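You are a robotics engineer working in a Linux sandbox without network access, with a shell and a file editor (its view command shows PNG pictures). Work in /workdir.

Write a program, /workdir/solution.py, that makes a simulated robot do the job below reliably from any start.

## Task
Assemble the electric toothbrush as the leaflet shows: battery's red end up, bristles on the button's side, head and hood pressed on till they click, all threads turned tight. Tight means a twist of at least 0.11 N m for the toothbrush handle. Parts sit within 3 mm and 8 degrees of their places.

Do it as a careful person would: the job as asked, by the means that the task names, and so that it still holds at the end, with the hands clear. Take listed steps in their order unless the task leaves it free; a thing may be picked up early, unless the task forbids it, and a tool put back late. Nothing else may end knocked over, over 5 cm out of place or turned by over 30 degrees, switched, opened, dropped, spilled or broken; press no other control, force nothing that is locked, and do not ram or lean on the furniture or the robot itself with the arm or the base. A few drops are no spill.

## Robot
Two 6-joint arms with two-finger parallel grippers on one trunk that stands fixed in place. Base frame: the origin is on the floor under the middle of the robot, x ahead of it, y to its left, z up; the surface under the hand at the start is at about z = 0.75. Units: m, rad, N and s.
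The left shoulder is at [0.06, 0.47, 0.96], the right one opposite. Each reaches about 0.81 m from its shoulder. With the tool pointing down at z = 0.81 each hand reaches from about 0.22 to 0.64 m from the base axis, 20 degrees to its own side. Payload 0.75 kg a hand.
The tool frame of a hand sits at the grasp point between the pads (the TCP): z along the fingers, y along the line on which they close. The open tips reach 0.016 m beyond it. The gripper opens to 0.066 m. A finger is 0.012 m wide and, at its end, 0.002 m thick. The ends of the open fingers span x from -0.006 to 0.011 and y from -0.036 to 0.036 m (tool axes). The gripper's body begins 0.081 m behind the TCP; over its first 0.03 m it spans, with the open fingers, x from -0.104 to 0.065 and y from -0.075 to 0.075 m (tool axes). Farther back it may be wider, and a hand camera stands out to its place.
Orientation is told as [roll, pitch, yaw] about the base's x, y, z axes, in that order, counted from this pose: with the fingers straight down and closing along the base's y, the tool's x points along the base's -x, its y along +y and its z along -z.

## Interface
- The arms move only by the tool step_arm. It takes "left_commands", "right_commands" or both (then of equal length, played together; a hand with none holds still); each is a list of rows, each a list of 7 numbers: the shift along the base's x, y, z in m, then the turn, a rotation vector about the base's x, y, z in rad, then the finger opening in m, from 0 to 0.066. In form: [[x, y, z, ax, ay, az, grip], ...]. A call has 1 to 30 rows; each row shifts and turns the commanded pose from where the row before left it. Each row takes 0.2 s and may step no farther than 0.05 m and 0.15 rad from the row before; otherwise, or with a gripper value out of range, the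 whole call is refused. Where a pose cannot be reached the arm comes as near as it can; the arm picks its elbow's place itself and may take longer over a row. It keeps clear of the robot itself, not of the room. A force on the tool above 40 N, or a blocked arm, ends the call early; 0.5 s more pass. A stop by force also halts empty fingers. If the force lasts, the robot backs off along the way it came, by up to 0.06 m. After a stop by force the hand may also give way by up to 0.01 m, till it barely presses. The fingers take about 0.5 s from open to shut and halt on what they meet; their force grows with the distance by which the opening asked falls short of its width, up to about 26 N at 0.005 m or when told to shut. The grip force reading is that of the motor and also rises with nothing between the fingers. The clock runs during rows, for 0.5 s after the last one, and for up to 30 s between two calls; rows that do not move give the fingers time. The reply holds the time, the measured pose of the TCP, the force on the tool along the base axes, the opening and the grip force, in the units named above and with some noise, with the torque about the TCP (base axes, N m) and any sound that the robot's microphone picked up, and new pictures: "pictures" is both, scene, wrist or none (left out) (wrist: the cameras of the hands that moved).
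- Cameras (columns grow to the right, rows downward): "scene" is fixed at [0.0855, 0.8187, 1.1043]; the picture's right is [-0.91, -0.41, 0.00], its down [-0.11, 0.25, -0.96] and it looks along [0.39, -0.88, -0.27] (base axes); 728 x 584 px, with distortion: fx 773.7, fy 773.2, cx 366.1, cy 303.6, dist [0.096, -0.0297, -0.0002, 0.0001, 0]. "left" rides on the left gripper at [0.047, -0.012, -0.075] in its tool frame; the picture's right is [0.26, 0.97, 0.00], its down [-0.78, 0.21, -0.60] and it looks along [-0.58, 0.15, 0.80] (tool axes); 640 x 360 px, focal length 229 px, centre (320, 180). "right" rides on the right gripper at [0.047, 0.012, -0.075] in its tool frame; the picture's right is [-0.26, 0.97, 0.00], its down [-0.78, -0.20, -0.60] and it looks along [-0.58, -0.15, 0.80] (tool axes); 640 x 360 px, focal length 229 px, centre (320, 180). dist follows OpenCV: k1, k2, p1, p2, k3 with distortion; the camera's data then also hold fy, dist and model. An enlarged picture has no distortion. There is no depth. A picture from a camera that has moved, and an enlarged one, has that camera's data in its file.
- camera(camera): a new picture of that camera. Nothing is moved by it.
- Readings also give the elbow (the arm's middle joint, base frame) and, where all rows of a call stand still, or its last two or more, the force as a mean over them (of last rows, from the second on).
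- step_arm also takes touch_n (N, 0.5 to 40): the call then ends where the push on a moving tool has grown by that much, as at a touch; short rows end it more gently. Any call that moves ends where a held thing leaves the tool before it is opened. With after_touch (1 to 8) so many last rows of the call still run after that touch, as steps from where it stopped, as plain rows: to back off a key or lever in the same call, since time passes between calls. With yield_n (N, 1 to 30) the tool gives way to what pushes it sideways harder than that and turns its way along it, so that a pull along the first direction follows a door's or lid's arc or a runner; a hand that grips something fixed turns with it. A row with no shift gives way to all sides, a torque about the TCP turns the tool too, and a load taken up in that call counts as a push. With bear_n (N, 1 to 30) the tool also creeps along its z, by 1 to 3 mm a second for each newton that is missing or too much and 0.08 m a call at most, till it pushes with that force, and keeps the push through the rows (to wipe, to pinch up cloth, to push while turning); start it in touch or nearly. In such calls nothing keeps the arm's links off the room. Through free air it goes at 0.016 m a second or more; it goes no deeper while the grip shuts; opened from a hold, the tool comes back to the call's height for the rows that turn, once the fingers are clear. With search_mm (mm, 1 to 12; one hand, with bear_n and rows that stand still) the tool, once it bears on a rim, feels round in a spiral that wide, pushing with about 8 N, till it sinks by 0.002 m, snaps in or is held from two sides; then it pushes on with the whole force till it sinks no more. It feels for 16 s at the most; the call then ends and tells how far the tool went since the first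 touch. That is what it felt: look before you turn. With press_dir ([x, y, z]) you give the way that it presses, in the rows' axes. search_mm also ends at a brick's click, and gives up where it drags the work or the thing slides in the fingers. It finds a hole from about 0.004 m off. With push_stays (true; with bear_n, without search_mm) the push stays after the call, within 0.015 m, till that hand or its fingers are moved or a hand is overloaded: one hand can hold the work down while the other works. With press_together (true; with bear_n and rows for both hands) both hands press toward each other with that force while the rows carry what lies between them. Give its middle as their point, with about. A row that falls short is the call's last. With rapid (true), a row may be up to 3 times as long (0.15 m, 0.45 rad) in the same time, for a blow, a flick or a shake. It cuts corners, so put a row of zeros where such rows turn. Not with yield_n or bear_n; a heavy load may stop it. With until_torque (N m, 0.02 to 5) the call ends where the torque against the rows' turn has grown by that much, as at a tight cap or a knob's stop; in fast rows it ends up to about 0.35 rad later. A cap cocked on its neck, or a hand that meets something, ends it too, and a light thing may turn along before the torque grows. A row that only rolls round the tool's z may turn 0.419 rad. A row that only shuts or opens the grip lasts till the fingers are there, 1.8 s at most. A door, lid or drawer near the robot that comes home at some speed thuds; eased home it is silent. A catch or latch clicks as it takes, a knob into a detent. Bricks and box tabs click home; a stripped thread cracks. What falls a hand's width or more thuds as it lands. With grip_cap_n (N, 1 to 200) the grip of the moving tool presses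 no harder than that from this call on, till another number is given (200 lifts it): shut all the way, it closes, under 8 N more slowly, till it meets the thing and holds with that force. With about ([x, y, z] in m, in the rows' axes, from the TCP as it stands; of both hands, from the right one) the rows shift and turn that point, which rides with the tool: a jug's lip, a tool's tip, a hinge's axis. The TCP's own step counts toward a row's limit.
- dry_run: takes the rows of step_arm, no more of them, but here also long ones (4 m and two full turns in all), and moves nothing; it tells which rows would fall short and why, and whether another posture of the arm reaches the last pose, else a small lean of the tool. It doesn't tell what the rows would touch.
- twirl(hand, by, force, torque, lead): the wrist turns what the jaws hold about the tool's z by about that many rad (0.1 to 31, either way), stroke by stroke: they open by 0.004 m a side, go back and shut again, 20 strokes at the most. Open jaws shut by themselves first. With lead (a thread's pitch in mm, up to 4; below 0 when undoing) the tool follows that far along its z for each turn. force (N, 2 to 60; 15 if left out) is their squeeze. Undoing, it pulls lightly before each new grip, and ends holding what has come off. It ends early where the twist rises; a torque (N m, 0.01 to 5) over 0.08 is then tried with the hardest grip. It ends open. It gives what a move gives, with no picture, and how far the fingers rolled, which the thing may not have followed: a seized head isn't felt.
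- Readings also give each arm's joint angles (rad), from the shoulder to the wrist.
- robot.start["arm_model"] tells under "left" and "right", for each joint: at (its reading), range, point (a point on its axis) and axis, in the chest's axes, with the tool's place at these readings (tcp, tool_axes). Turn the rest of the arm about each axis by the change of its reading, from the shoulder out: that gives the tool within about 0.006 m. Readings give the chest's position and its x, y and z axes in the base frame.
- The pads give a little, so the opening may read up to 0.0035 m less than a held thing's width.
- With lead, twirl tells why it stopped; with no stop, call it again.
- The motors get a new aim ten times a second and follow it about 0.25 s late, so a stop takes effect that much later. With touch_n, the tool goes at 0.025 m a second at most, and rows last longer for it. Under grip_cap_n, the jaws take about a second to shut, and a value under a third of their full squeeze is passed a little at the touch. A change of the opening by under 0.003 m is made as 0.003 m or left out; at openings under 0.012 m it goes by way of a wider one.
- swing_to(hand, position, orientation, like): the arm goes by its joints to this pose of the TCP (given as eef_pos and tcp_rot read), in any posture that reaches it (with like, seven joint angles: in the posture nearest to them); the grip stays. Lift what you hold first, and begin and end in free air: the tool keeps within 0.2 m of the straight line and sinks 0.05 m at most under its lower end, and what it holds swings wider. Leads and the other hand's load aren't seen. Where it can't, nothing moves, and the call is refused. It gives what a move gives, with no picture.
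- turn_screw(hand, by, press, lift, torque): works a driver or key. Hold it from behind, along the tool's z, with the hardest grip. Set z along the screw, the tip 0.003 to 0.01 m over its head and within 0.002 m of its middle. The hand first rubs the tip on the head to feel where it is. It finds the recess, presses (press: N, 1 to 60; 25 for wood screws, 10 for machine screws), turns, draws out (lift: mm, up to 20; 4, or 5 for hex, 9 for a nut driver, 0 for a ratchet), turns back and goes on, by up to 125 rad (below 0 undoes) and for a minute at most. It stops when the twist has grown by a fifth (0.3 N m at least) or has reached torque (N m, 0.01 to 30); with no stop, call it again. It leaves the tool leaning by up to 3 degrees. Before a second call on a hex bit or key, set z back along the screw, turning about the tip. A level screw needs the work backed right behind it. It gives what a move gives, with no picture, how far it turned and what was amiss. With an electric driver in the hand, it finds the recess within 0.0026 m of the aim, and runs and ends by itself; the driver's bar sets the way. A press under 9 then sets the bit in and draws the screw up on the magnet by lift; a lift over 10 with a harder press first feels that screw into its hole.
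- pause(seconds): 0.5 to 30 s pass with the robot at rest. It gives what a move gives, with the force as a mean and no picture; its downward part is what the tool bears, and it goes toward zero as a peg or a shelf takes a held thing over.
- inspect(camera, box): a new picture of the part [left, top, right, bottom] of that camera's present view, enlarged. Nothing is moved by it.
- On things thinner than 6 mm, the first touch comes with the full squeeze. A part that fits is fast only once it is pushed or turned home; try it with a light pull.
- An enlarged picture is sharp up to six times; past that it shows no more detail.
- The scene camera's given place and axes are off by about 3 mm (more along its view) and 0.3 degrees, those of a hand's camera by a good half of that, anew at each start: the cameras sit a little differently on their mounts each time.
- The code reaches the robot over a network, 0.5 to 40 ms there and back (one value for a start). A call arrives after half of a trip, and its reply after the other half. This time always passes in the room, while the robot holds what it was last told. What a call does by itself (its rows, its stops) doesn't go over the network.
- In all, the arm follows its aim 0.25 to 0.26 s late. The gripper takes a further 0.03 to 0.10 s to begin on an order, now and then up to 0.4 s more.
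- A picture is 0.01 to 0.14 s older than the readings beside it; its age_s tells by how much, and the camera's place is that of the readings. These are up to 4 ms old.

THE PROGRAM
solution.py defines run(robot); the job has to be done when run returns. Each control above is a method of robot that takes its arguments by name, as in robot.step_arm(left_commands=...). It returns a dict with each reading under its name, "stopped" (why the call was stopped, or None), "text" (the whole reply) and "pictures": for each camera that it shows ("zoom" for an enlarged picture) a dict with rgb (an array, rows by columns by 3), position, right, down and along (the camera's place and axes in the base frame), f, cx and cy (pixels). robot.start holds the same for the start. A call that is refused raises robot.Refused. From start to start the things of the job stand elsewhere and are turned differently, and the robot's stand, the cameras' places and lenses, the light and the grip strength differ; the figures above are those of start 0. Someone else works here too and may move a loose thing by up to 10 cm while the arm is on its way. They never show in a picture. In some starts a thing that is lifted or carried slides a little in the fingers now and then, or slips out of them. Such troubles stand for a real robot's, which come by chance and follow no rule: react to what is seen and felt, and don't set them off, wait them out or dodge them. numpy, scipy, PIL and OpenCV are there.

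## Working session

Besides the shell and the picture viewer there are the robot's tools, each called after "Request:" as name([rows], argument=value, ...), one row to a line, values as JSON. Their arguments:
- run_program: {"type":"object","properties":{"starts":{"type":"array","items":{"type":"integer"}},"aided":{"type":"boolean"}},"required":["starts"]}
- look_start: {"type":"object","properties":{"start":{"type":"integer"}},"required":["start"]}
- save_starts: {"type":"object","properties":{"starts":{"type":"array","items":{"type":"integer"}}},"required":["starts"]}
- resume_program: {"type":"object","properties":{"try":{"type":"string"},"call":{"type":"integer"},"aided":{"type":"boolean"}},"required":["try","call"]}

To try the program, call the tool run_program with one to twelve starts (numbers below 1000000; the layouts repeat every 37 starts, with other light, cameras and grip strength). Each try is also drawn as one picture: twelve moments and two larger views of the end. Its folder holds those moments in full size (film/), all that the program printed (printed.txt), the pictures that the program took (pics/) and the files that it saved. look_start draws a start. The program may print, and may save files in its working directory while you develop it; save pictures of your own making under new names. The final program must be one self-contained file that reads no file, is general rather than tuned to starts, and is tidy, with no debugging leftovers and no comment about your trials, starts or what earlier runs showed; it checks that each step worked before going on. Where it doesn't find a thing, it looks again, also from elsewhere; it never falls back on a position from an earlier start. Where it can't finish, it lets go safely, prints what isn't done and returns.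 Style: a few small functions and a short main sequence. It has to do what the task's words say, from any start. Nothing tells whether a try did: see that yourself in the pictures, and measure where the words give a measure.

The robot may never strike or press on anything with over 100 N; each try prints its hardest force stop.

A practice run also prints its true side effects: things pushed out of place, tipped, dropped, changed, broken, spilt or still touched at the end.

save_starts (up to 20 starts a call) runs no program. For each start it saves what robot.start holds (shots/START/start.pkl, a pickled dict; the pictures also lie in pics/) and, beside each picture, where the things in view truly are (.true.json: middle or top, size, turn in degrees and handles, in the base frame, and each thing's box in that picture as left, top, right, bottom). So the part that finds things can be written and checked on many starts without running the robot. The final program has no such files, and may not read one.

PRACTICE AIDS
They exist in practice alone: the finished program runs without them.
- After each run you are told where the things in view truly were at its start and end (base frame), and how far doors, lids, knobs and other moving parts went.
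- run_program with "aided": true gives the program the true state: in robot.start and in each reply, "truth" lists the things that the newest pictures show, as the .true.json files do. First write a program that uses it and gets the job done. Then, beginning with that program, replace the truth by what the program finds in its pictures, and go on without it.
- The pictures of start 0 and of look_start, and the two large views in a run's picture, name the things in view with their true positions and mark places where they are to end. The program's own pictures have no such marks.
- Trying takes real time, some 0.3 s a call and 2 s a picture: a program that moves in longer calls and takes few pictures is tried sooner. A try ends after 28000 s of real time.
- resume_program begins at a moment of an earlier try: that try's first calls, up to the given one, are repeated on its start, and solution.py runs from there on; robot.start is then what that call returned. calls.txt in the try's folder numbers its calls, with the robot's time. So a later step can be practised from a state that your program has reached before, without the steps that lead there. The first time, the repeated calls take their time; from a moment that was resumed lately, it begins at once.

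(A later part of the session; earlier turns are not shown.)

```bash
cd /workdir && cat src/d_kin.py src/e_arm.py
```

```text
# --------------------------------------------------------------- kinematics

TOOL_DOWN = np.diag([-1.0, 1.0, -1.0])
WRIST_TO_TOOL = np.array([[0.0, 0, 1], [0, 1, 0], [-1, 0, 0]])
UPPER_ARM, FOREARM, HAND = np.hypot(0.0595, 0.3), 0.3, 0.1997
ELBOW_BEND = np.arctan2(0.0595, 0.3)
LOW = np.array([-3.05, -1.81, 0.035, -3.05, -1.83, -3.05])
HIGH = np.array([3.05, 1.22, 3.1, 3.05, 2.19, 3.05])


class Chain:
    """The joints of one arm; the left arm mirrors the right."""

    def __init__(self, shoulder, mirror):
        self.shoulder, self.mirror = np.array(shoulder), mirror

    def frames(self, q):
        """The joints' axes and points, and the tool's pose."""
        q = np.asarray(q, float)
        waist = spin(Z, self.mirror * q[..., 0])
        lean = q[..., 1] + ELBOW_BEND
        elbow = self.shoulder + UPPER_ARM * (waist @ spin(Y, lean))[..., 2]
        forearm = waist @ spin(Y, q[..., 1] + q[..., 2] - np.pi / 2)
        wrist = elbow + FOREARM * forearm[..., 0]
        rolled = forearm @ spin(X, self.mirror * q[..., 3])
        hand = rolled @ spin(Y, q[..., 4]) @ spin(X, self.mirror * q[..., 5])
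        axes = [self.mirror * waist[..., 2], waist[..., 1], waist[..., 1],
                self.mirror * forearm[..., 0], rolled[..., 1], self.mirror * hand[..., 0]]
        points = [self.shoulder + 0 * elbow, self.shoulder + 0 * elbow, elbow, wrist, wrist, wrist]
        return np.stack(axes, -2), np.stack(points, -2), pose(wrist + HAND * hand[..., 0], hand @ WRIST_TO_TOOL)

    def tool(self, q):
        return self.frames(q)[2]

    def jacobian(self, q):
        axes, points, T = self.frames(q)
        return np.swapaxes(np.concatenate([np.cross(axes, T[..., None, :3, 3] - points), axes], -1), -1, -2)

    def solve(self, T, bend, stretch=False):
        """Joint angles for tool poses, with the wrist bent to that sign; NaN where out of reach, unless stretched."""
        d = spot(T, -HAND) - self.shoulder
        waist, far = bearing(d), np.clip(norm(d), 0.1, UPPER_ARM + FOREARM - MM)
        rise = np.arccos((UPPER_ARM ** 2 + far ** 2 - FOREARM ** 2) / (2 * UPPER_ARM * far))
        inner = np.arccos((UPPER_ARM ** 2 + FOREARM ** 2 - far ** 2) / (2 * UPPER_ARM * FOREARM))
        shoulder, elbow = angle(d, Z) - rise - ELBOW_BEND, np.pi - inner + ELBOW_BEND
        forearm = spin(Z, waist) @ spin(Y, shoulder + elbow - np.pi / 2)
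        M = np.swapaxes(forearm, -1, -2) @ T[..., :3, :3] @ WRIST_TO_TOOL.T
        pitch = bend * np.arccos(np.clip(M[..., 0, 0], -1, 1))
        roll = np.arctan2(bend * M[..., 1, 0], -bend * M[..., 2, 0])
        twist = np.arctan2(bend * M[..., 0, 1], bend * M[..., 0, 2])
        q = np.stack([self.mirror * waist, shoulder, elbow, self.mirror * roll, pitch, self.mirror * twist], -1)
        return np.where((stretch | (far == norm(d)))[..., None], q, np.nan)


# --------------------------------------------------------------------- arms

WIDE = 66 * MM
ROLL = np.eye(6)[5]
PLAY = np.array([2, 13, 8, 4, 5, 3]) * 1e-3
SAG = np.array([3, 40, 25, 12, 12, 3]) * 1e-3
STIFFNESS = np.array([150, 220, 220, 60, 130, 20])
BIAS_SPREAD = np.r_[[0.003] * 3, [0.006] * 3, [0.025] * 6, [0.03, 0.03, 0.05, 0.1, 0.1, 0.01], [0.0007] * 3, [0.004] * 3]

# Balls (x, y, z, radius) in the tool's frame; a finger's y counts from its pad.
FINGER_BALLS = np.array([(0.5, 1, 14, 1.7), (7.5, 1, 14, 1.7), (-1, 2.5, 8, 2.8), (8, 2.5, 8, 2.8), (-3, 5, 0, 4.5),
                         (9, 5, 0, 4.5), (-4, 8, -10, 7), (9, 8, -10, 7), (-6, 12, -22, 10), (11, 12, -22, 10),
                         (-8, 16, -36, 14), (14, 16, -36, 14), (-10, 17, -58, 16), (11, 17, -58, 16)]) * MM
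HAND_BALLS = np.array([(x, y, -91, 24) for x in (-13, 13) for y in (-60, -30, 0, 30, 60)]
                      + [(50, -8, -76, 23), (50, 8, -76, 23), (42, 0, -105, 28), (-55, 0, -110, 35), (-87, 0, -110, 38),
                         (0, 0, -125, 42), (0, 0, -165, 48), (0, 0, -205, 52)]) * MM
FINGERTIPS = np.array([(10, 50, 16), (10, -50, 16), (-15, 0, -20)]) * MM
FINGER_HULLS = [np.array(hull) * MM for hull in (
    [(-1, 0, 15), (9, 0, 15), (9, 3, 15), (16, 1, -22), (16.5, 18, -22), (-14, 3, -22), (-14, 18, -22)],
    [(x, y, z) for y in (4, 24) for x, z in ((15, -22), (21, -27), (25, -33), (25.5, -39), (23, -46),
                                             (-14, -22), (-22, -40), (-22, -68), (22, -68))])]


class Refusal(Mishap):
    """The robot did not take an order."""


class NoWay(Mishap):
    """An arm cannot get to a place."""


class Halt(Mishap):
    """A move was stopped on its way."""


class Arm(Chain):
    """An arm whose soft joints, and whose readings' errors, are allowed for."""

    def __init__(self, robot, side, mirror):
        super().__init__([0.06, -0.47 * mirror, 0.96], mirror)
        self.robot, self.side, self.grip = robot, side, WIDE
        self.note(robot.start)
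        self.aim, self.sag, self.drift = self.reading, np.array([0, -16, -7, 0, 0, 0]) * 1e-3, np.zeros(6)
        self.lens = View(robot.start["pictures"][side])
        self.mount = self.told_mount = self.lens.T = inv(self.reading) @ self.lens.T
        for hull in self.finger_hulls(pose()):
            self.lens.cover(hull)
        self.bias, self.doubt, self.sightings, self.tweak = 0 * BIAS_SPREAD, np.diag(BIAS_SPREAD ** 2), [], pose()
        self.load = self.hold = self.white = None
        self.clicked = self.knows_fingers = False

    def note(self, reply):
        position, angles, joints, self.gap = (reply[f"{self.side}_{key}"]
                                              for key in ("eef_pos", "tcp_rot", "joint angles", "finger_gap"))
        self.reply, self.q = reply, np.delete(joints, 2)
        self.reading = pose(position, Rotation.from_euler("xyz", angles).as_matrix() @ TOOL_DOWN)

    # What the readings mean

    def model(self, q, bias=None):
        """Where the tool truly is at these joint readings."""
        bias = self.bias if bias is None else bias
        axes, points, T = self.frames(q)
        lever = np.cross(axes, spot(T, -0.1)[..., None, :] - points)[..., 2]
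        T = self.tool(q + bias[6:12] + bias[12:18] * lever)
        return nudge(T, bias[:6], self.shoulder) @ pose(bias[18:21], turn(bias[21:]))

    def error(self, q):
        return inv(self.tool(q)) @ self.model(q) @ self.tweak

    @property
    def T(self):
        return self.reading @ self.error(self.q)

    def reach(self, T, bend=None):
        """The joint readings at which the tool truly is at T; NaN where out of reach."""
        bend = np.sign(self.q[4]) if bend is None else bend
        q = self.solve(T, bend, stretch=True)
        for _ in range(3):
            told = T @ inv(self.error(q))
            q = self.solve(told, bend, stretch=True)
        return self.solve(told, bend)

    def sensitivity(self, q):
        """How the camera's pose follows from each term of the bias."""
        C = self.model(q) @ self.mount
        return np.stack([offset(self.model(q, self.bias + d) @ self.mount, C, C[:3, 3]) * 1e5
                         for d in np.eye(len(self.bias)) * 1e-5], 1)

    def calibrate(self):
        """Fit the bias to all views whose true pose was found."""
        scatter = np.diag(np.repeat([0.6 * MM, 0.12 * DEG], 3) ** 2)
        self.tweak = pose()
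        for _ in range(3):
            H, g = np.diag(BIAS_SPREAD ** -2.0), -self.bias / BIAS_SPREAD ** 2
            for view in self.sightings:
                C = view.reading @ self.error(view.q) @ self.mount
                J = self.sensitivity(view.q)
                weighted = J.T @ inv(inv(view.certainty) + scatter)
                H, g = H + weighted @ J, g + weighted @ offset(view.T, C, C[:3, 3])
            self.doubt = inv(H)
            self.bias = self.bias + self.doubt @ g

    def place_camera(self, view):
        """Give a view of this hand's camera its likely true pose."""
        view.q, view.reading = self.q, view.T @ inv(self.told_mount)
        view.T = view.expected = view.reading @ self.error(self.q) @ self.mount
        view.about = view.T[:3, 3]
        J = self.sensitivity(self.q)
        view.root = np.linalg.cholesky(J @ self.doubt @ J.T + np.diag(np.repeat([MM, 0.25 * DEG], 3) ** 2))

    def trust(self, view):
        """Take the pose found for this view as true, for moves near it."""
        self.tweak = self.tweak @ inv(view.reading @ self.error(view.q)) @ view.T @ inv(self.mount)

    def find_fingers(self, view):
        """Find from the open fingers how the camera sits on the hand."""
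        view.free[:], view.maps = 1, {}
        view.expect(self.mount, self.mount[:3, 3], (1.7, 1.7, 1.7, 0.15, 0.15, 0.15))
        if register(view, OPEN_FINGERS, pose()) > 0.5:
            self.mount = self.lens.T = view.T
            self.knows_fingers = True

    def balls(self, q, gap):
        """Centres and radii of balls that enclose the arm."""
        finger = FINGER_BALLS + (0, gap / 2, 0, 0)
        local = np.vstack([finger, finger * (1, -1, 1, 1), HAND_BALLS])
        joints = self.frames(q)[1]
        forearm = joints[..., 2:3, :] + np.linspace(0, 0.85, 5)[:, None] * (joints[..., 3:4, :] - joints[..., 2:3, :])
        centres = np.concatenate([place(self.model(q) @ self.tweak, local[:, :3]), forearm], -2)
        return centres, np.r_[local[:, 3], [0.06] * 5]

    def finger_hulls(self, T):
        return [place(T, (hull + Y * self.gap / 2) * (1, side, 1)) for hull in FINGER_HULLS for side in (1, -1)]

    # Moving

    def act(self, control, aim, **arguments):
        try:
            self.note(getattr(self.robot, control)(**arguments))
        except self.robot.Refused as refusal:
            raise Refusal(f"the {self.side} arm refused a move: {refusal}")
        self.aim = aim
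        self.clicked |= any(sound in str(self.reply.get("heard")) for sound in ("snap", "click"))
        if self.reply["stopped"] or any("out of reach" in key for key in self.reply):
            self.aim = self.reading
            raise Halt(f"the {self.side} arm stopped: {self.reply['stopped'] or 'out of reach'}")

    def aimed(self):
        """The joint angles that the motors aim for."""
        return self.q + wrap(self.solve(self.aim, np.sign(self.q[4]), stretch=True) - self.q)

    def lead(self, q, before):
        """The aim that brings the joints to q: past it by their sag, and by their play in the way they go."""
        self.drift = np.where(np.abs(q - before) > 1e-3, np.sign(q - before), self.drift)
        return q + self.sag + PLAY * self.drift

    def learn_sag(self, aim, before):
        went = np.abs(self.q - before) > 3 * PLAY
        self.sag = np.where(went, np.clip(aim - self.q - PLAY * self.drift, -SAG, SAG), self.sag)

    def swing(self, q):
        """Go to a posture with all joints together, in short legs that end with the wrist bent."""
        before, aim = self.q, self.lead(q, self.q)
        way = np.linspace(before, aim, 100, endpoint=False)
        way = way[np.abs(way[:, 4]) > 0.25]
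        count = int(np.abs((aim - before) / (0.7, 0.7, 0.9, 1.2, 1.2, 3)).max()) + 1
        for leg in [*way[np.arange(1, count) * len(way) // count], aim]:
            T = self.tool(leg)
            try:
                self.act("swing_to", T, hand=self.side, position=T[:3, 3].tolist(), like=np.insert(leg, 2, 0).tolist(),
                         orientation=Rotation.from_matrix(T[:3, :3] @ TOOL_DOWN).as_euler("xyz").tolist())
            except Refusal:
                LOG('refused', self.side, q=self.q, to=leg)
                self.steer(leg)
        self.learn_sag(aim, before)

    def steer(self, *aims):
        """Lead the joints' aim evenly through these postures."""
        way = [self.aimed()]
        for aim in aims:
            way += list(np.linspace(way[-1], aim, int(np.abs(aim - way[-1]) @ (18, 18, 12, 8, 8, 7.5)) + 2)[1:])
        self.follow(self.tool(way[1:]))

    def follow(self, aims):
        for first in range(0, len(aims), 30):
            way = [self.aim, *aims[first:first + 30]]
            rows = [[*offset(b, a, a[:3, 3]).round(9).tolist(), self.grip] for a, b in zip(way, way[1:])]
            self.act("step_arm", way[-1], **{self.side + "_commands": rows})

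    def glide(self, *goals, pace=8 * MM):
        """Go in straight lines through these true poses."""
        T, q, aims = self.T, self.q, []
        for goal in goals:
            step = offset(goal, T, T[:3, 3])
            count = int(max(norm(step[:3]) / pace, norm(step[3:]) / 0.08)) + 1
            for following in self.reach(nudge(T, np.linspace(0, step, count + 1)[1:], T[:3, 3])):
                if not np.abs(following - q).max() < 0.5:
                    raise Mishap(f"the {self.side} arm cannot go straight there")
                aims.append(self.lead(following, q))
                q = following
            T = goal
        self.follow(self.tool(aims))

    def shift(self, *steps, pace=8 * MM):
        """Shift the aim without turning it, which the arm follows the most finely."""
        T, aims = self.T, [self.aim]
        told = self.tool(self.reach(moved(T, np.vstack([0 * Z, np.eye(3) * MM]))))[:, :3, 3]
        for step in np.array(steps) @ (told[1:] - told[0]) / MM:
            if not np.isfinite(step).all():
                raise Mishap(f"the {self.side} arm is stretched out")
            count = int(norm(step) / pace) + 1
            aims += list(moved(aims[-1], np.linspace(0, step, count + 1)[1:]))
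        self.follow(aims[1:])

    def miss(self, T, point):
        return place(T, point) - place(self.T, point)

    def advance(self, T, point, way, stride, give=6 * MM, within=np.inf):
        """Go step by step along the way till a point of the tool is at its place in T. Go slowly while it is not
        within that distance of its line, and ease off if it is held up."""
        lag, miss = 0, self.miss(T, point)
        for _ in range(60):
            left = miss @ way
            if left < 0.7 * MM:
                return
            step = min(left, stride if norm(across(miss, way)) < within else stride / 6)
            self.shift(way * step + 0.7 * across(miss, way))
            miss = self.miss(T, point)
            lag = max(lag + step - 1.15 * (left - miss @ way), 0)
            if lag > give or lag > give / 3 and self.reply[self.side + "_force"] @ way < -20:
                return self.shift(-way * lag)

    def approach(self, T, point, way, within):
        """Bring a point of the tool to its place in T, arriving along the way, so that friction acts alike."""
        for _ in range(3):
            self.glide(moved(T, -way * 32 * MM), moved(T, -way * 20 * MM))
            self.advance(moved(T, -way * 8 * MM), point, way, 3 * MM, 12 * MM)
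            self.advance(T, point, way, 2.5 * MM, 5 * MM, 0.7 * within)
            if norm(across(self.miss(T, point), way)) < within:
                break

    def bear(self, posture, force, point):
        """The aim that adds to a posture's aim a push straight down at a point of the tool."""
        T = self.tool(self.q)
        wrench = np.r_[-Z, np.cross(T[:3, :3] @ point, -Z)]
        return posture + np.multiply.outer(force, wrench @ self.jacobian(self.q) / STIFFNESS)

    def relaxed(self):
        """The aim at which the arm stays where it is and presses on nothing."""
        return self.q + self.sag

    def push(self, force):
        """Push straight down till the force reads that much. Gives the aim."""
        aim = self.relaxed()
        self.steer(aim)
        for _ in range(8):
            lack = force - self.reply[self.side + "_force"][2]
            if lack > 1.5:
                aim = self.bear(aim, min(0.7 * lack, 10), 0 * Z)
                self.steer(aim)
        return aim

    def twist(self, by, steps):
        """Roll the wrist round the tool's z in so many steps. Gives the mean twist that it takes."""
        twists = []
        for _ in range(steps):
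            self.follow([spun(self.aim, by / steps)])
            twists.append(-np.sign(by) * (self.reply[self.side + "_moment"] @ self.reading[:3, 2]))
        return np.mean(twists)

    def fingers(self, opening):
        self.grip = float(np.clip(opening, 0, WIDE))
        self.follow([self.aim])
```

```bash
cd /workdir && cat src/f_bench.py src/g_find.py src/h_survey.py
```

```text
# ------------------------------------------------- the bench and ways over it

BOARDS = ("battery board", "head board")
LANDMARKS = ("leaflet", *BOARDS)
STAND = [(pose((0, 0, 0.6)), np.array([0.19, 0.7, 0.24]), 0)] + [
    (pose((0.06, y, 0.9)), Z * 0.1, 0.09) for y in (0.47, -0.47)]
PARKED = np.array([0.35, -0.35, 1.75, 0, 1.5, 0.35])
SIGHT = unit([-0.18, 0, 1])


def distance(solids, points):
    """How far each point is from the nearest solid."""
    least = np.full(points.shape[:-1], np.inf)
    for T, half, radius in solids:
        a, b, c = np.moveaxis(np.abs((points - T[:3, 3]) @ T[:3, :3]) - half, -1, 0)
        side = np.hypot(np.maximum(a, 0), np.maximum(b, 0)) + np.minimum(np.maximum(a, b), 0) - radius
        least = np.minimum(least, np.hypot(np.maximum(side, 0), np.maximum(c, 0)) + np.minimum(np.maximum(side, c), 0))
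    return least


def core(shape, count=7):
    """Points on a part's axis, from end to end."""
    return np.linspace(0, shape.height, count)[:, None] * Z


def envelope(shape, T, low=0, high=np.inf):
    """Points round a part, between two heights."""
    heights = np.linspace(max(low, 0), min(high, shape.height), 3)[:, None, None]
    return place(T, (heights * Z + shape.radius * 1.1 * heading(np.arange(6) * np.pi / 3)).reshape(-1, 3))


def awkwardness(q):
    """A cost for postures near the joints' limits, a stretched elbow or a straight wrist; inf beyond them."""
    cost = (0.3 * q[..., 3] ** 2 + 0.03 * q[..., 5] ** 2 + 8 * np.maximum(0.7 - np.abs(q[..., 4]), 0) ** 2
            + 2 * np.maximum(1.0 - q[..., 2], 0) ** 2)
    allowed = ((q > LOW + 0.1) & (q < HIGH - 0.1)).all(-1) & (q[..., 2] > 0.55) & (np.abs(q[..., 4]) > 0.25)
    return np.where(allowed, cost, np.inf)


def postures(arm, T):
    """The easier of the two postures for each true pose, and its cost."""
    q = np.stack([arm.reach(T, bend) for bend in (1, -1)])
    cost = awkwardness(q)
    return np.where((cost[0] <= cost[1])[..., None], *q), cost.min(0)


class Bench:
    """The arms and what is known of the things before them."""

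    def __init__(self, robot):
        self.robot = robot
        self.arms = [Arm(robot, "left", -1), Arm(robot, "right", 1)]
        self.shapes, self.at, self.scene_fix = dict(SHAPES), {}, pose()
        self.built, self.unexplored, self.mishaps = {"foot": 0}, 0.1, 0

    def note_seat(self, name, height):
        """Count a part as belonging to the toothbrush, which goes by the foot's name, at this height (mm)."""
        self.built[name] = height
        members = [(SHAPES[part], lift(z)) for part, z in self.built.items() if part != "battery" or name == part]
        self.shapes["foot"] = Group(members, max(T[2, 3] + shape.height for shape, T in members) / MM, 17.45)

    def holder(self, name):
        return next((arm for arm in self.arms if arm.load == name), None)

    def free_arms(self):
        return [arm for arm in self.arms if not arm.load]

    def other(self, arm):
        return self.arms[arm is self.arms[0]]

    def group(self, names):
        return Group([(self.shapes[name], T) for name, T in self.at.items() if name in names])

    def inside(self, points):
        """How far each point is inside the space before the robot and the leaflet, where no walls or clutter are."""
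        near_robot = np.maximum(0.55 - np.abs(points[..., 1]), 0.19 - points[..., 0])
        x, y, _ = np.moveaxis(place(inv(self.at.get("leaflet", pose(X, spin(Z, -np.pi / 2)))), points), -1, 0)
        return np.minimum(np.maximum(near_robot, 0.55 - np.abs(x)), 0.13 - y)

    def room(self, points, skip=()):
        """How far each point is from the things, and from the desk with the unexplored height over it."""
        solids = STAND + self.group(set(self.at) - set(skip)).solids
        return np.min([distance(solids, points), points[..., 2] - DESK - self.unexplored, self.inside(points)], 0)

    def clearance(self, arm, q, gap, skip=()):
        """How far the arm is from all things in each posture; its body is counted a little larger."""
        centres, radii = arm.balls(q, gap)
        return (self.room(centres, skip) - radii - np.clip(radii - 8 * MM, 0, 4 * MM)).min(-1)

    def leeway(self, arm, q):
        """The clearance with the arm's load and the other arm counted in."""
        least = self.clearance(arm, q, arm.gap)
        if arm.load:
            shape = self.shapes[arm.load]
            axis = place(arm.model(q) @ arm.tweak @ arm.hold, core(shape))
            least = np.minimum(least, self.room(axis).min(-1) - shape.radius)
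        return np.minimum(least, self.between_arms(arm, q))

    def between_arms(self, arm, q):
        other = self.other(arm)
        (mine, r), (theirs, s) = arm.balls(q, arm.gap), other.balls(other.q, other.gap)
        return (norm(mine[..., r > 0.012, None, :] - theirs[s > 0.012]) - s[s > 0.012] - r[r > 0.012, None]).min(
            (-1, -2)) - 0.03

    def route(self, arm, goal):
        """Postures that lead to the goal by the lowest clear way, or None."""
        ends = np.array([arm.q, goal])
        tools, spare = arm.model(ends), self.leeway(arm, ends)

        def clear(a, b):
            q = np.linspace(a, b, int(np.abs(a - b).max() / 0.035) + 3)
            away = norm(arm.model(q)[:, None, :3, 3] - tools[:, :3, 3])
            return (self.leeway(arm, q) > np.minimum((spare - 2 * MM + 0.2 * away).min(1), 20 * MM)).all()

        def detours(q, T):
            inward = unit(across(arm.shoulder - T[:3, 3], Z))
            steps = np.array([Z * up + inward * back for up in (0.03, 0.06, 0.1, 0.15, 0.22) for back in (0, 0.06, 0.15)])
            ways = zip(norm(steps), arm.reach(moved(T, steps), np.sign(q[4])))
            return [(0, q)] + [(c, w) for c, w in ways if np.isfinite(awkwardness(w)) and clear(q, w)]

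        if self.between_arms(arm, goal) < 0:
            return None
        if clear(*ends):
            return [goal]
        outs, ins = (detours(q, T) for q, T in zip(ends, tools))
        for _, a, b in sorted(((c + d, a, b) for c, a in outs for d, b in ins), key=lambda way: way[0]):
            if clear(a, b):
                return [q for q in (a, b) if np.abs(q - ends).max(1).min() > 0] + [goal]

    def travel(self, arm, goal):
        if np.isnan(goal).any():
            raise NoWay(f"the {arm.side} arm does not reach there")
        way = self.route(arm, goal)
        if way is None and np.abs(self.other(arm).q - PARKED).max() > 0.1 and goal is not PARKED:
            self.travel(self.other(arm), PARKED)
            way = self.route(arm, goal)
        if way is None:
            raise NoWay(f"the {arm.side} arm has no clear way")
        for q in way:
            before = arm.q
            try:
                arm.swing(q)
            except Halt:
                arm.steer(arm.lead(arm.q + np.clip(before - arm.q, -0.25, 0.25), arm.q))
                raise

    def area(self, step):
        """A grid over the desk in front of the leaflet and beside it."""
        grid = np.mgrid[-0.46:0.46:step, -0.34:0:step, :1].reshape(3, -1).T
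        points = place(self.at["leaflet"], grid)
        return points[distance(self.group(["leaflet"]).solids, points + Z * 5 * MM) > 3 * MM]

    def viewpoints(self, arm, points, near, far, count=600):
        """Clear postures from which the hand's camera sees one of the points above its fingers, and their costs."""
        point = RNG.choice(np.reshape(points, (-1, 3)), count)
        swing, tilt, roll, away = RNG.uniform((-1.2, -0.2, -np.pi, near), (1.2, 1.5, np.pi, far), (count, 4)).T
        R = spin(Z, bearing(point - arm.shoulder) + swing) @ spin(Y, -tilt) @ TOOL_DOWN @ spin(Z, roll)
        sight = unit(SIGHT + RNG.normal(size=(count, 3)) * 0.07) * away[:, None]
        q, cost = postures(arm, pose(point, R) @ pose(-arm.mount[:3, 3] - sight))
        q, cost = q[cost < 2], cost[cost < 2]
        clear = self.clearance(arm, q, WIDE) > 0.025
        return q[clear], cost[clear]

    def in_sight(self, arm, eyes, point, skip):
        """Whether nothing but the skipped things lies between the point and each eye."""
        line = point + np.linspace(0.08, 1, 24)[:, None] * (eyes[:, None] - point)
        other = self.other(arm)
        centres, radii = other.balls(other.q, other.gap)
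        return (self.room(line, skip) > MM).all(1) & (norm(line[:, :, None] - centres) > radii).all((1, 2))

    def watch(self, arm, region, near, far, merit, skip):
        """Bring the hand's camera to where it sees a region of points from the direction of most merit."""
        point = region.mean(0)
        q, cost = self.viewpoints(arm, point, near, far, 3000)
        tools = arm.model(q)
        eyes = place(tools, arm.mount[:3, 3])
        shown = arm.lens.pixels(arm.lens.project(place(inv(tools), region)))[2].mean(1)
        cost += 0.2 * np.abs(q - arm.q).max(1) - merit(eyes - point) - 4 * shown
        cost += 2 * ~self.in_sight(arm, eyes, point, skip) + 10 * (self.between_arms(arm, q) < 0.02)
        self.travel_to_any(arm, q[np.argsort(cost)[:4]])

    def travel_to_any(self, arm, goals):
        for goal in goals:
            with contextlib.suppress(NoWay, Refusal):
                return self.travel(arm, goal)
        raise NoWay(f"the {arm.side} arm found no place to look from")

    # Pictures

    def picture(self, arm=None, region=None):
        """A view from a hand's camera, or the scene camera; enlarged to a region of points, or None if it misses it."""
        camera = arm.side if arm else "scene"
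        if region is None:
            view = View(self.robot.camera(camera=camera)["pictures"][camera])
        else:
            lens, in_hand = arm.lens, place(inv(arm.T), region)
            uv = np.clip(lens.project(in_hand), 0, lens.size)
            if lens.depth(in_hand).max() < 0 or np.ptp(uv, axis=0).min() == 0:
                return None
            half = lens.size / 2 * np.clip(((np.ptp(uv, axis=0) + 10) / lens.size).max(), 1 / 6, 1)
            middle = np.clip((uv.min(0) + uv.max(0)) / 2, half, lens.size - half)
            box = np.rint(np.r_[middle - half, middle + half]).astype(int).tolist()
            view = View(self.robot.inspect(camera=camera, box=box)["pictures"]["zoom"], arm.white)
        if arm:
            arm.place_camera(view)
        else:
            view.told = view.T
            view.T = view.expected = self.scene_fix @ view.T
        self.cover_arms(view, arm, np.inf if region is None else view.depth(region.mean(0)))
        return view

    def cover_arms(self, view, owner, depth):
        ring = heading(np.arange(10) * np.pi / 5) @ view.T[:3, :3].T
        for arm in self.arms:
            if arm is owner:
                hulls = arm.finger_hulls(view.T @ inv(arm.mount))
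            else:
                hulls = [c + r * ring for c, r in zip(*arm.balls(arm.q, arm.gap)) if r > 15 * MM] + arm.finger_hulls(arm.T)
                hulls = [hull for hull in hulls if view.depth(hull.mean(0)) < depth]
            for hull in hulls:
                view.cover(hull)


# ----------------------------------------------------------- finding things

TEAL, WOOD, ORANGE, RED = (0.64, -0.3, 0.01), (0.81, 0.11, 0.15), (0.64, 0.32, 0.23), (0.65, 0.38, 0.04)
PINE, BLACK = (0.55, -0.17, 0), (0.48, 0.01, 0.02)
WHITE, IVORY, GLASS = (1, 0.01, 0.03), (0.88, 0.04, 0.05), (0.89, -0.04, 0.03)
# Where a thing has which tone: a point (mm), how far out from it toward the eye, and the tone.
SWATCHES = {
    "leaflet": [((x, -94 + up / 2, 3 + up * 0.866), 0, tone) for x, up, tone in (
        (-165, 165, TEAL), (-135, 165, TEAL), (-150, 190, TEAL), (109, 63, PINE), (191, 63, PINE), (150, 22, PINE),
        (150, 104, PINE), (-180, 50, WHITE), (-80, 50, WHITE), (20, 160, WHITE), (120, 220, WHITE))],
    "battery board": [((x, y, 8), 0, WOOD) for x in (-55, 0, 55) for y in (-25, 25)],
    "head board": [((x, y, 8), 0, WOOD) for x in (-80, -25, 25, 80) for y in (-25, 25)],
    "foot": [((0, 0, z), 15.5, TEAL) for z in (8, 16)],
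    "battery": [((0, 0, 8), 7, BLACK), ((0, 0, 24), 7, BLACK), ((0, 0, 41), 7, RED), ((0, 0, 45), 7, RED)],
    "handle": [((0, 0, z), 13, WHITE) for z in (10, 35, 68)],
    "ring": [((0, 0, z), 8, ORANGE) for z in (3, 6)],
    "head": [((0, 0, 8), 6, IVORY), ((0, 0, 20), 4, IVORY), ((0, -3, 55), 3, (0.78, -0.07, -0.04))],
    "hood": [((0, 0, z), 12, GLASS) for z in (12, 42, 72)],
}
HOMES = {"battery": ("battery board", (-35, 0, 8)), "handle": ("battery board", (35, 0, 8)),
         "ring": ("head board", (-60, 0, 16)), "head": ("head board", (0, 0, 8)), "hood": ("head board", (60, 0, 8))}


def likeness(views, name, poses):
    """How well the pictures' colours suit the thing at each pose, from 0 to 1."""
    total = count = 0
    for view in views:
        for point, radius, tone in SWATCHES[name]:
            point = place(poses, np.array(point) * MM)
            point = point + radius * MM * unit(across(view.T[:3, 3] - point, poses[:, :3, 2]))
            u, v, seen = view.pixels(view.project(point))
            total = total + seen * np.exp(-0.5 * norm((view.tone[v, u] - tone) / (0.22, 0.09, 0.07)) ** 2)
            count = count + seen
    return total / (count + 0.5)


def ground(bench, points):
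    """The points set down on the desk, or on the board that is there."""
    planks = [bench.group([name]).solids[0] for name in BOARDS if name in bench.at]
    flat = points * (1, 1, 0) + Z * DESK
    return flat + Z * 8 * MM * (distance(planks, flat + Z * 7 * MM) < MM)[..., None]


def home(bench, name):
    board, point = HOMES[name]
    return bench.at[board] @ pose(np.array(point) * MM)


def at_home(bench, name, T):
    return T[2, 2] > 0.9 and norm((spot(T) - spot(home(bench, name)))[:2]) < 12 * MM


def standing(bench, name, points):
    if name == "leaflet":
        return pose(points[:, None], spin(Z, np.arange(-114, -65, 3) * DEG)).reshape(-1, 4, 4)
    if name in LANDMARKS:
        return pose(points[:, None], spin(Z, np.arange(0, 360, 6) * DEG)).reshape(-1, 4, 4)
    return pose(ground(bench, points))


def lying(bench, name, points):
    shape = SHAPES[name]
    half = heading(np.arange(0, 360, 10) * DEG) * shape.height / 2
    middle = ground(bench, points)[:, None]
    a, b = (ground(bench, middle + side * half) for side in (-1, 1))
    for end in (a, b):
        end[..., 2] = np.maximum(end[..., 2], middle[..., 2]) + shape.radius
    return along(a, b - a).reshape(-1, 4, 4)


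def busy(views, points, radius):
    """How much edge the views show round each point."""
    total = count = 0
    for view in views:
        edges = view.edge_maps(6).max(0).astype(np.float32)
        u, v, seen = view.pixels(view.project(points))
        size = int(2 * radius * view.f / max(np.median(view.depth(points)), 0.1)) + 1
        total, count = total + cv2.blur(edges, (size, size))[v, u] * seen, count + seen
    return total / (count + 0.5)


def best_of(poses, scores, count):
    return poses[np.argsort(-scores)[:count]]


def candidates(bench, name, views, points):
    """The likeliest poses of a thing over these points of the desk, each unlike those before."""
    shape, pale = bench.shapes[name], name in ("handle", "head", "hood")
    poses = standing(bench, name, points)
    if name in HOMES:
        lively = busy(views, ground(bench, points) + Z * shape.radius, 1.3 * shape.radius)
        poses = np.concatenate([poses, lying(bench, name, best_of(points, lively, 1800))])
    others = set(bench.at) - {name} - set(BOARDS * (name not in LANDMARKS))
    poses = poses[distance(bench.group(others).solids, spot(poses, min(shape.height / 2, 0.04))) > 4 * MM]
    poses = best_of(poses, likeness(views, name, poses), len(poses) // (3 if pale else 20) + 200)
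    if name == "head":
        poses = best_of(poses, rate(views, shape, poses, 8), 1000)
        poses = spun(poses[:, None], np.arange(8) * np.pi / 4).reshape(-1, 4, 4)
    scores = rate(views, shape, poses, 8) * np.sqrt(likeness(views, name, poses))
    marks = place(poses, [(0, 0, 0), (0, 0, shape.height), (shape.radius * (name in LANDMARKS), 0, 0)])
    while scores.max(initial=0) > 0:
        best = scores.argmax()
        yield poses[best]
        apart = norm(marks - marks[best]).max(1)
        scores *= (apart > max(12 * MM, shape.radius / 4)) * np.where(apart < 0.04, 1 if name in LANDMARKS else 0.9, 1)


def resting(bench, name, T, across_mm, tilt):
    """A guess for a thing that rests near a pose."""
    shape = bench.shapes[name]
    if T[2, 2] > 0.9:
        return Guess(T, spot(T), (across_mm, across_mm, 0.3, 0.1, 0.1, tilt), shape)
    return Guess(T, spot(T, shape.height / 2), (across_mm, across_mm, 3, tilt, tilt, tilt), shape)


def find(bench, name, views, points, hints=()):
    """Scores with the poses at which the views may show a thing, the best first; the hinted poses are favoured."""
    results = []
    for k, T in enumerate([*hints, *itertools.islice(candidates(bench, name, views, points), 12)]):
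        body = resting(bench, name, T, 4, 2 if name in LANDMARKS else 6)
        score = hunt(views, body, 300, 1, 5) * np.sqrt(likeness(views, name, body.T[None])[0])
        results.append((score * (1.35 if k < len(hints) else 1), body.T))
    return sorted(results, key=lambda result: -result[0])


def places(bench, name, views, last):
    """Where a loose part may be, the likeliest first, given the pose at which it was last."""
    shape, found = SHAPES[name], []
    for score, T in find(bench, name, views, bench.area(5 * MM), [home(bench, name), *last]):
        if at_home(bench, name, T):
            T = home(bench, name)
        if score > 0.15 and all(norm(place(T, core(shape, 2)) - place(U, core(shape, 2))).max() > 0.02 for U in found):
            LOG('find', name, score, at=spot(T, shape.height / 2) * 1e3, axis=T[:3, 2])
            found.append(T)
    return found[:5]


# ------------------------------------------------------------ getting to know

def take_bearings(bench, arm):
    """A wide view, which also teaches the arm its errors if the landmarks are found in it."""
    view = bench.picture(arm)
    landmarks = bench.group(LANDMARKS + ("foot",))
    body = Guess(pose(), view.about, (1e-3,) * 6, landmarks)
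    if register(view, landmarks, pose(), 2500) > 0.25:
        adjust([view], [body], (2,))
        arm.sightings = arm.sightings[-11:] + [view]
        arm.calibrate()
        arm.white = np.median([view.white for view in arm.sightings])
        return view


def scan(bench, arm, count):
    """Go to postures that differ and that show the most of the desk, and yield at each."""
    points = bench.area(0.03)
    interest = np.exp(-(norm(points - arm.shoulder) / 0.8) ** 6) * (1 + 3 * (points[:, 0] < bench.at["leaflet"][0, 3] - 0.09))
    visited = np.empty((0, 6))
    for _ in range(count):
        q, cost = bench.viewpoints(arm, points[interest > np.median(interest)], bench.unexplored + 0.16, bench.unexplored + 0.28)
        in_hand = place(inv(arm.model(q)), points)
        shown = arm.lens.pixels(arm.lens.project(in_hand))[2] * np.minimum(0.33 / norm(in_hand - arm.mount[:3, 3]), 1) ** 2
        gain = shown @ interest
        novelty = norm((q[:, None] - visited) * (2, 1, 1, 1, 1, 0.3)).min(1, initial=1.3)
        best = np.argsort(0.5 * cost - 3 * gain / gain.max() - novelty)[:3]
        bench.travel_to_any(arm, q[best])
        interest, visited = interest * (1 - 0.7 * shown[best[0]]), np.vstack([visited, arm.q])
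        yield


def grid(xs, ys, step):
    return np.mgrid[slice(*xs, step), slice(*ys, step), :1].reshape(3, -1).T + Z * DESK


def spot_landmarks(bench, views):
    """Note the leaflet, the boards and the foot where the views show them. Tells whether enough was found."""
    before, bench.at = bench.at.get("foot", pose()), {}
    score, T = find(bench, "leaflet", views, grid((0.4, 0.85), (-0.35, 0.45), 0.011))[0]
    LOG('landmark', 'leaflet', score, at=spot(T) * 1e3)
    if score < 0.24:
        return False
    bench.at["leaflet"] = T
    pairs = itertools.product(*(find(bench, name, views, bench.area(8 * MM)) for name in BOARDS))
    pair = max(pairs, key=lambda p: p[0][0] + p[1][0] - (norm(spot(p[0][1]) - spot(p[1][1])) < 0.12))
    LOG('landmark', 'boards', [p[0] for p in pair], at=[spot(p[1]) * 1e3 for p in pair])
    bench.at.update({name: T for name, (score, T) in zip(BOARDS, pair) if score > 0.24})
    if not bench.holder("foot"):
        score, T = find(bench, "foot", views, bench.area(4 * MM))[0]
        LOG('landmark', 'foot', score, at=spot(T) * 1e3)
        if score > 0.24:
            bench.at["foot"] = pose(spot(T), before[:3, :3])
    return len(bench.at) > 2


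def fit_together(bench, views):
    bodies = {name: resting(bench, name, T, 4, 1) for name, T in bench.at.items()}
    adjust(views, list(bodies.values()), (5, 4, 4, 3, 3, 2.5, 2, 2, 2))
    bench.at = {name: body.T for name, body in bodies.items()}


def draw_in(arm):
    """Bring in a hand that is out to the side, among walls and curtains: back, then round close to the shoulder."""
    if arm.q[0] < -0.3:
        arm.glide(moved(arm.T, -X * 0.08), pace=10 * MM)
        arm.steer(*(np.array([waist, -0.53, 2.1, 0, 1.57, 1.57]) for waist in (arm.q[0], 0.5)))


def park(bench):
    for arm in bench.arms:
        bench.travel(arm, PARKED)


def survey(bench):
    """Look the bench over from several places, which also calibrates the arms. Gives the views."""
    bench.unexplored = max(0.1, bench.shapes["foot"].height)
    bench.at = {name: T for name, T in bench.at.items() if name not in HOMES}
    for arm in bench.arms:
        draw_in(arm)
    if "leaflet" not in bench.at and not spot_landmarks(bench, [bench.picture()]):
        park(bench)
        if not spot_landmarks(bench, [bench.picture()]):
            raise Mishap("the leaflet and the boards are not to be seen")
    views = []
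    for arm in bench.free_arms():
        arm.fingers(WIDE)
        for _ in scan(bench, arm, 5):
            if not arm.knows_fingers:
                arm.find_fingers(bench.picture(arm, place(arm.T, FINGERTIPS)))
            views.append(take_bearings(bench, arm))
        bench.travel(arm, PARKED)
    views = [view for view in views if view] + [bench.picture()]
    fit_together(bench, views)
    spot_landmarks(bench, views)
    if len(bench.at) + bool(bench.holder("foot")) < 4:
        raise Mishap("the leaflet, a board or the foot is not to be seen")
    fit_together(bench, views)
    bench.scene_fix = views[-1].T @ inv(views[-1].told)
    for arm in bench.arms:
        arm.calibrate()
    return views
```

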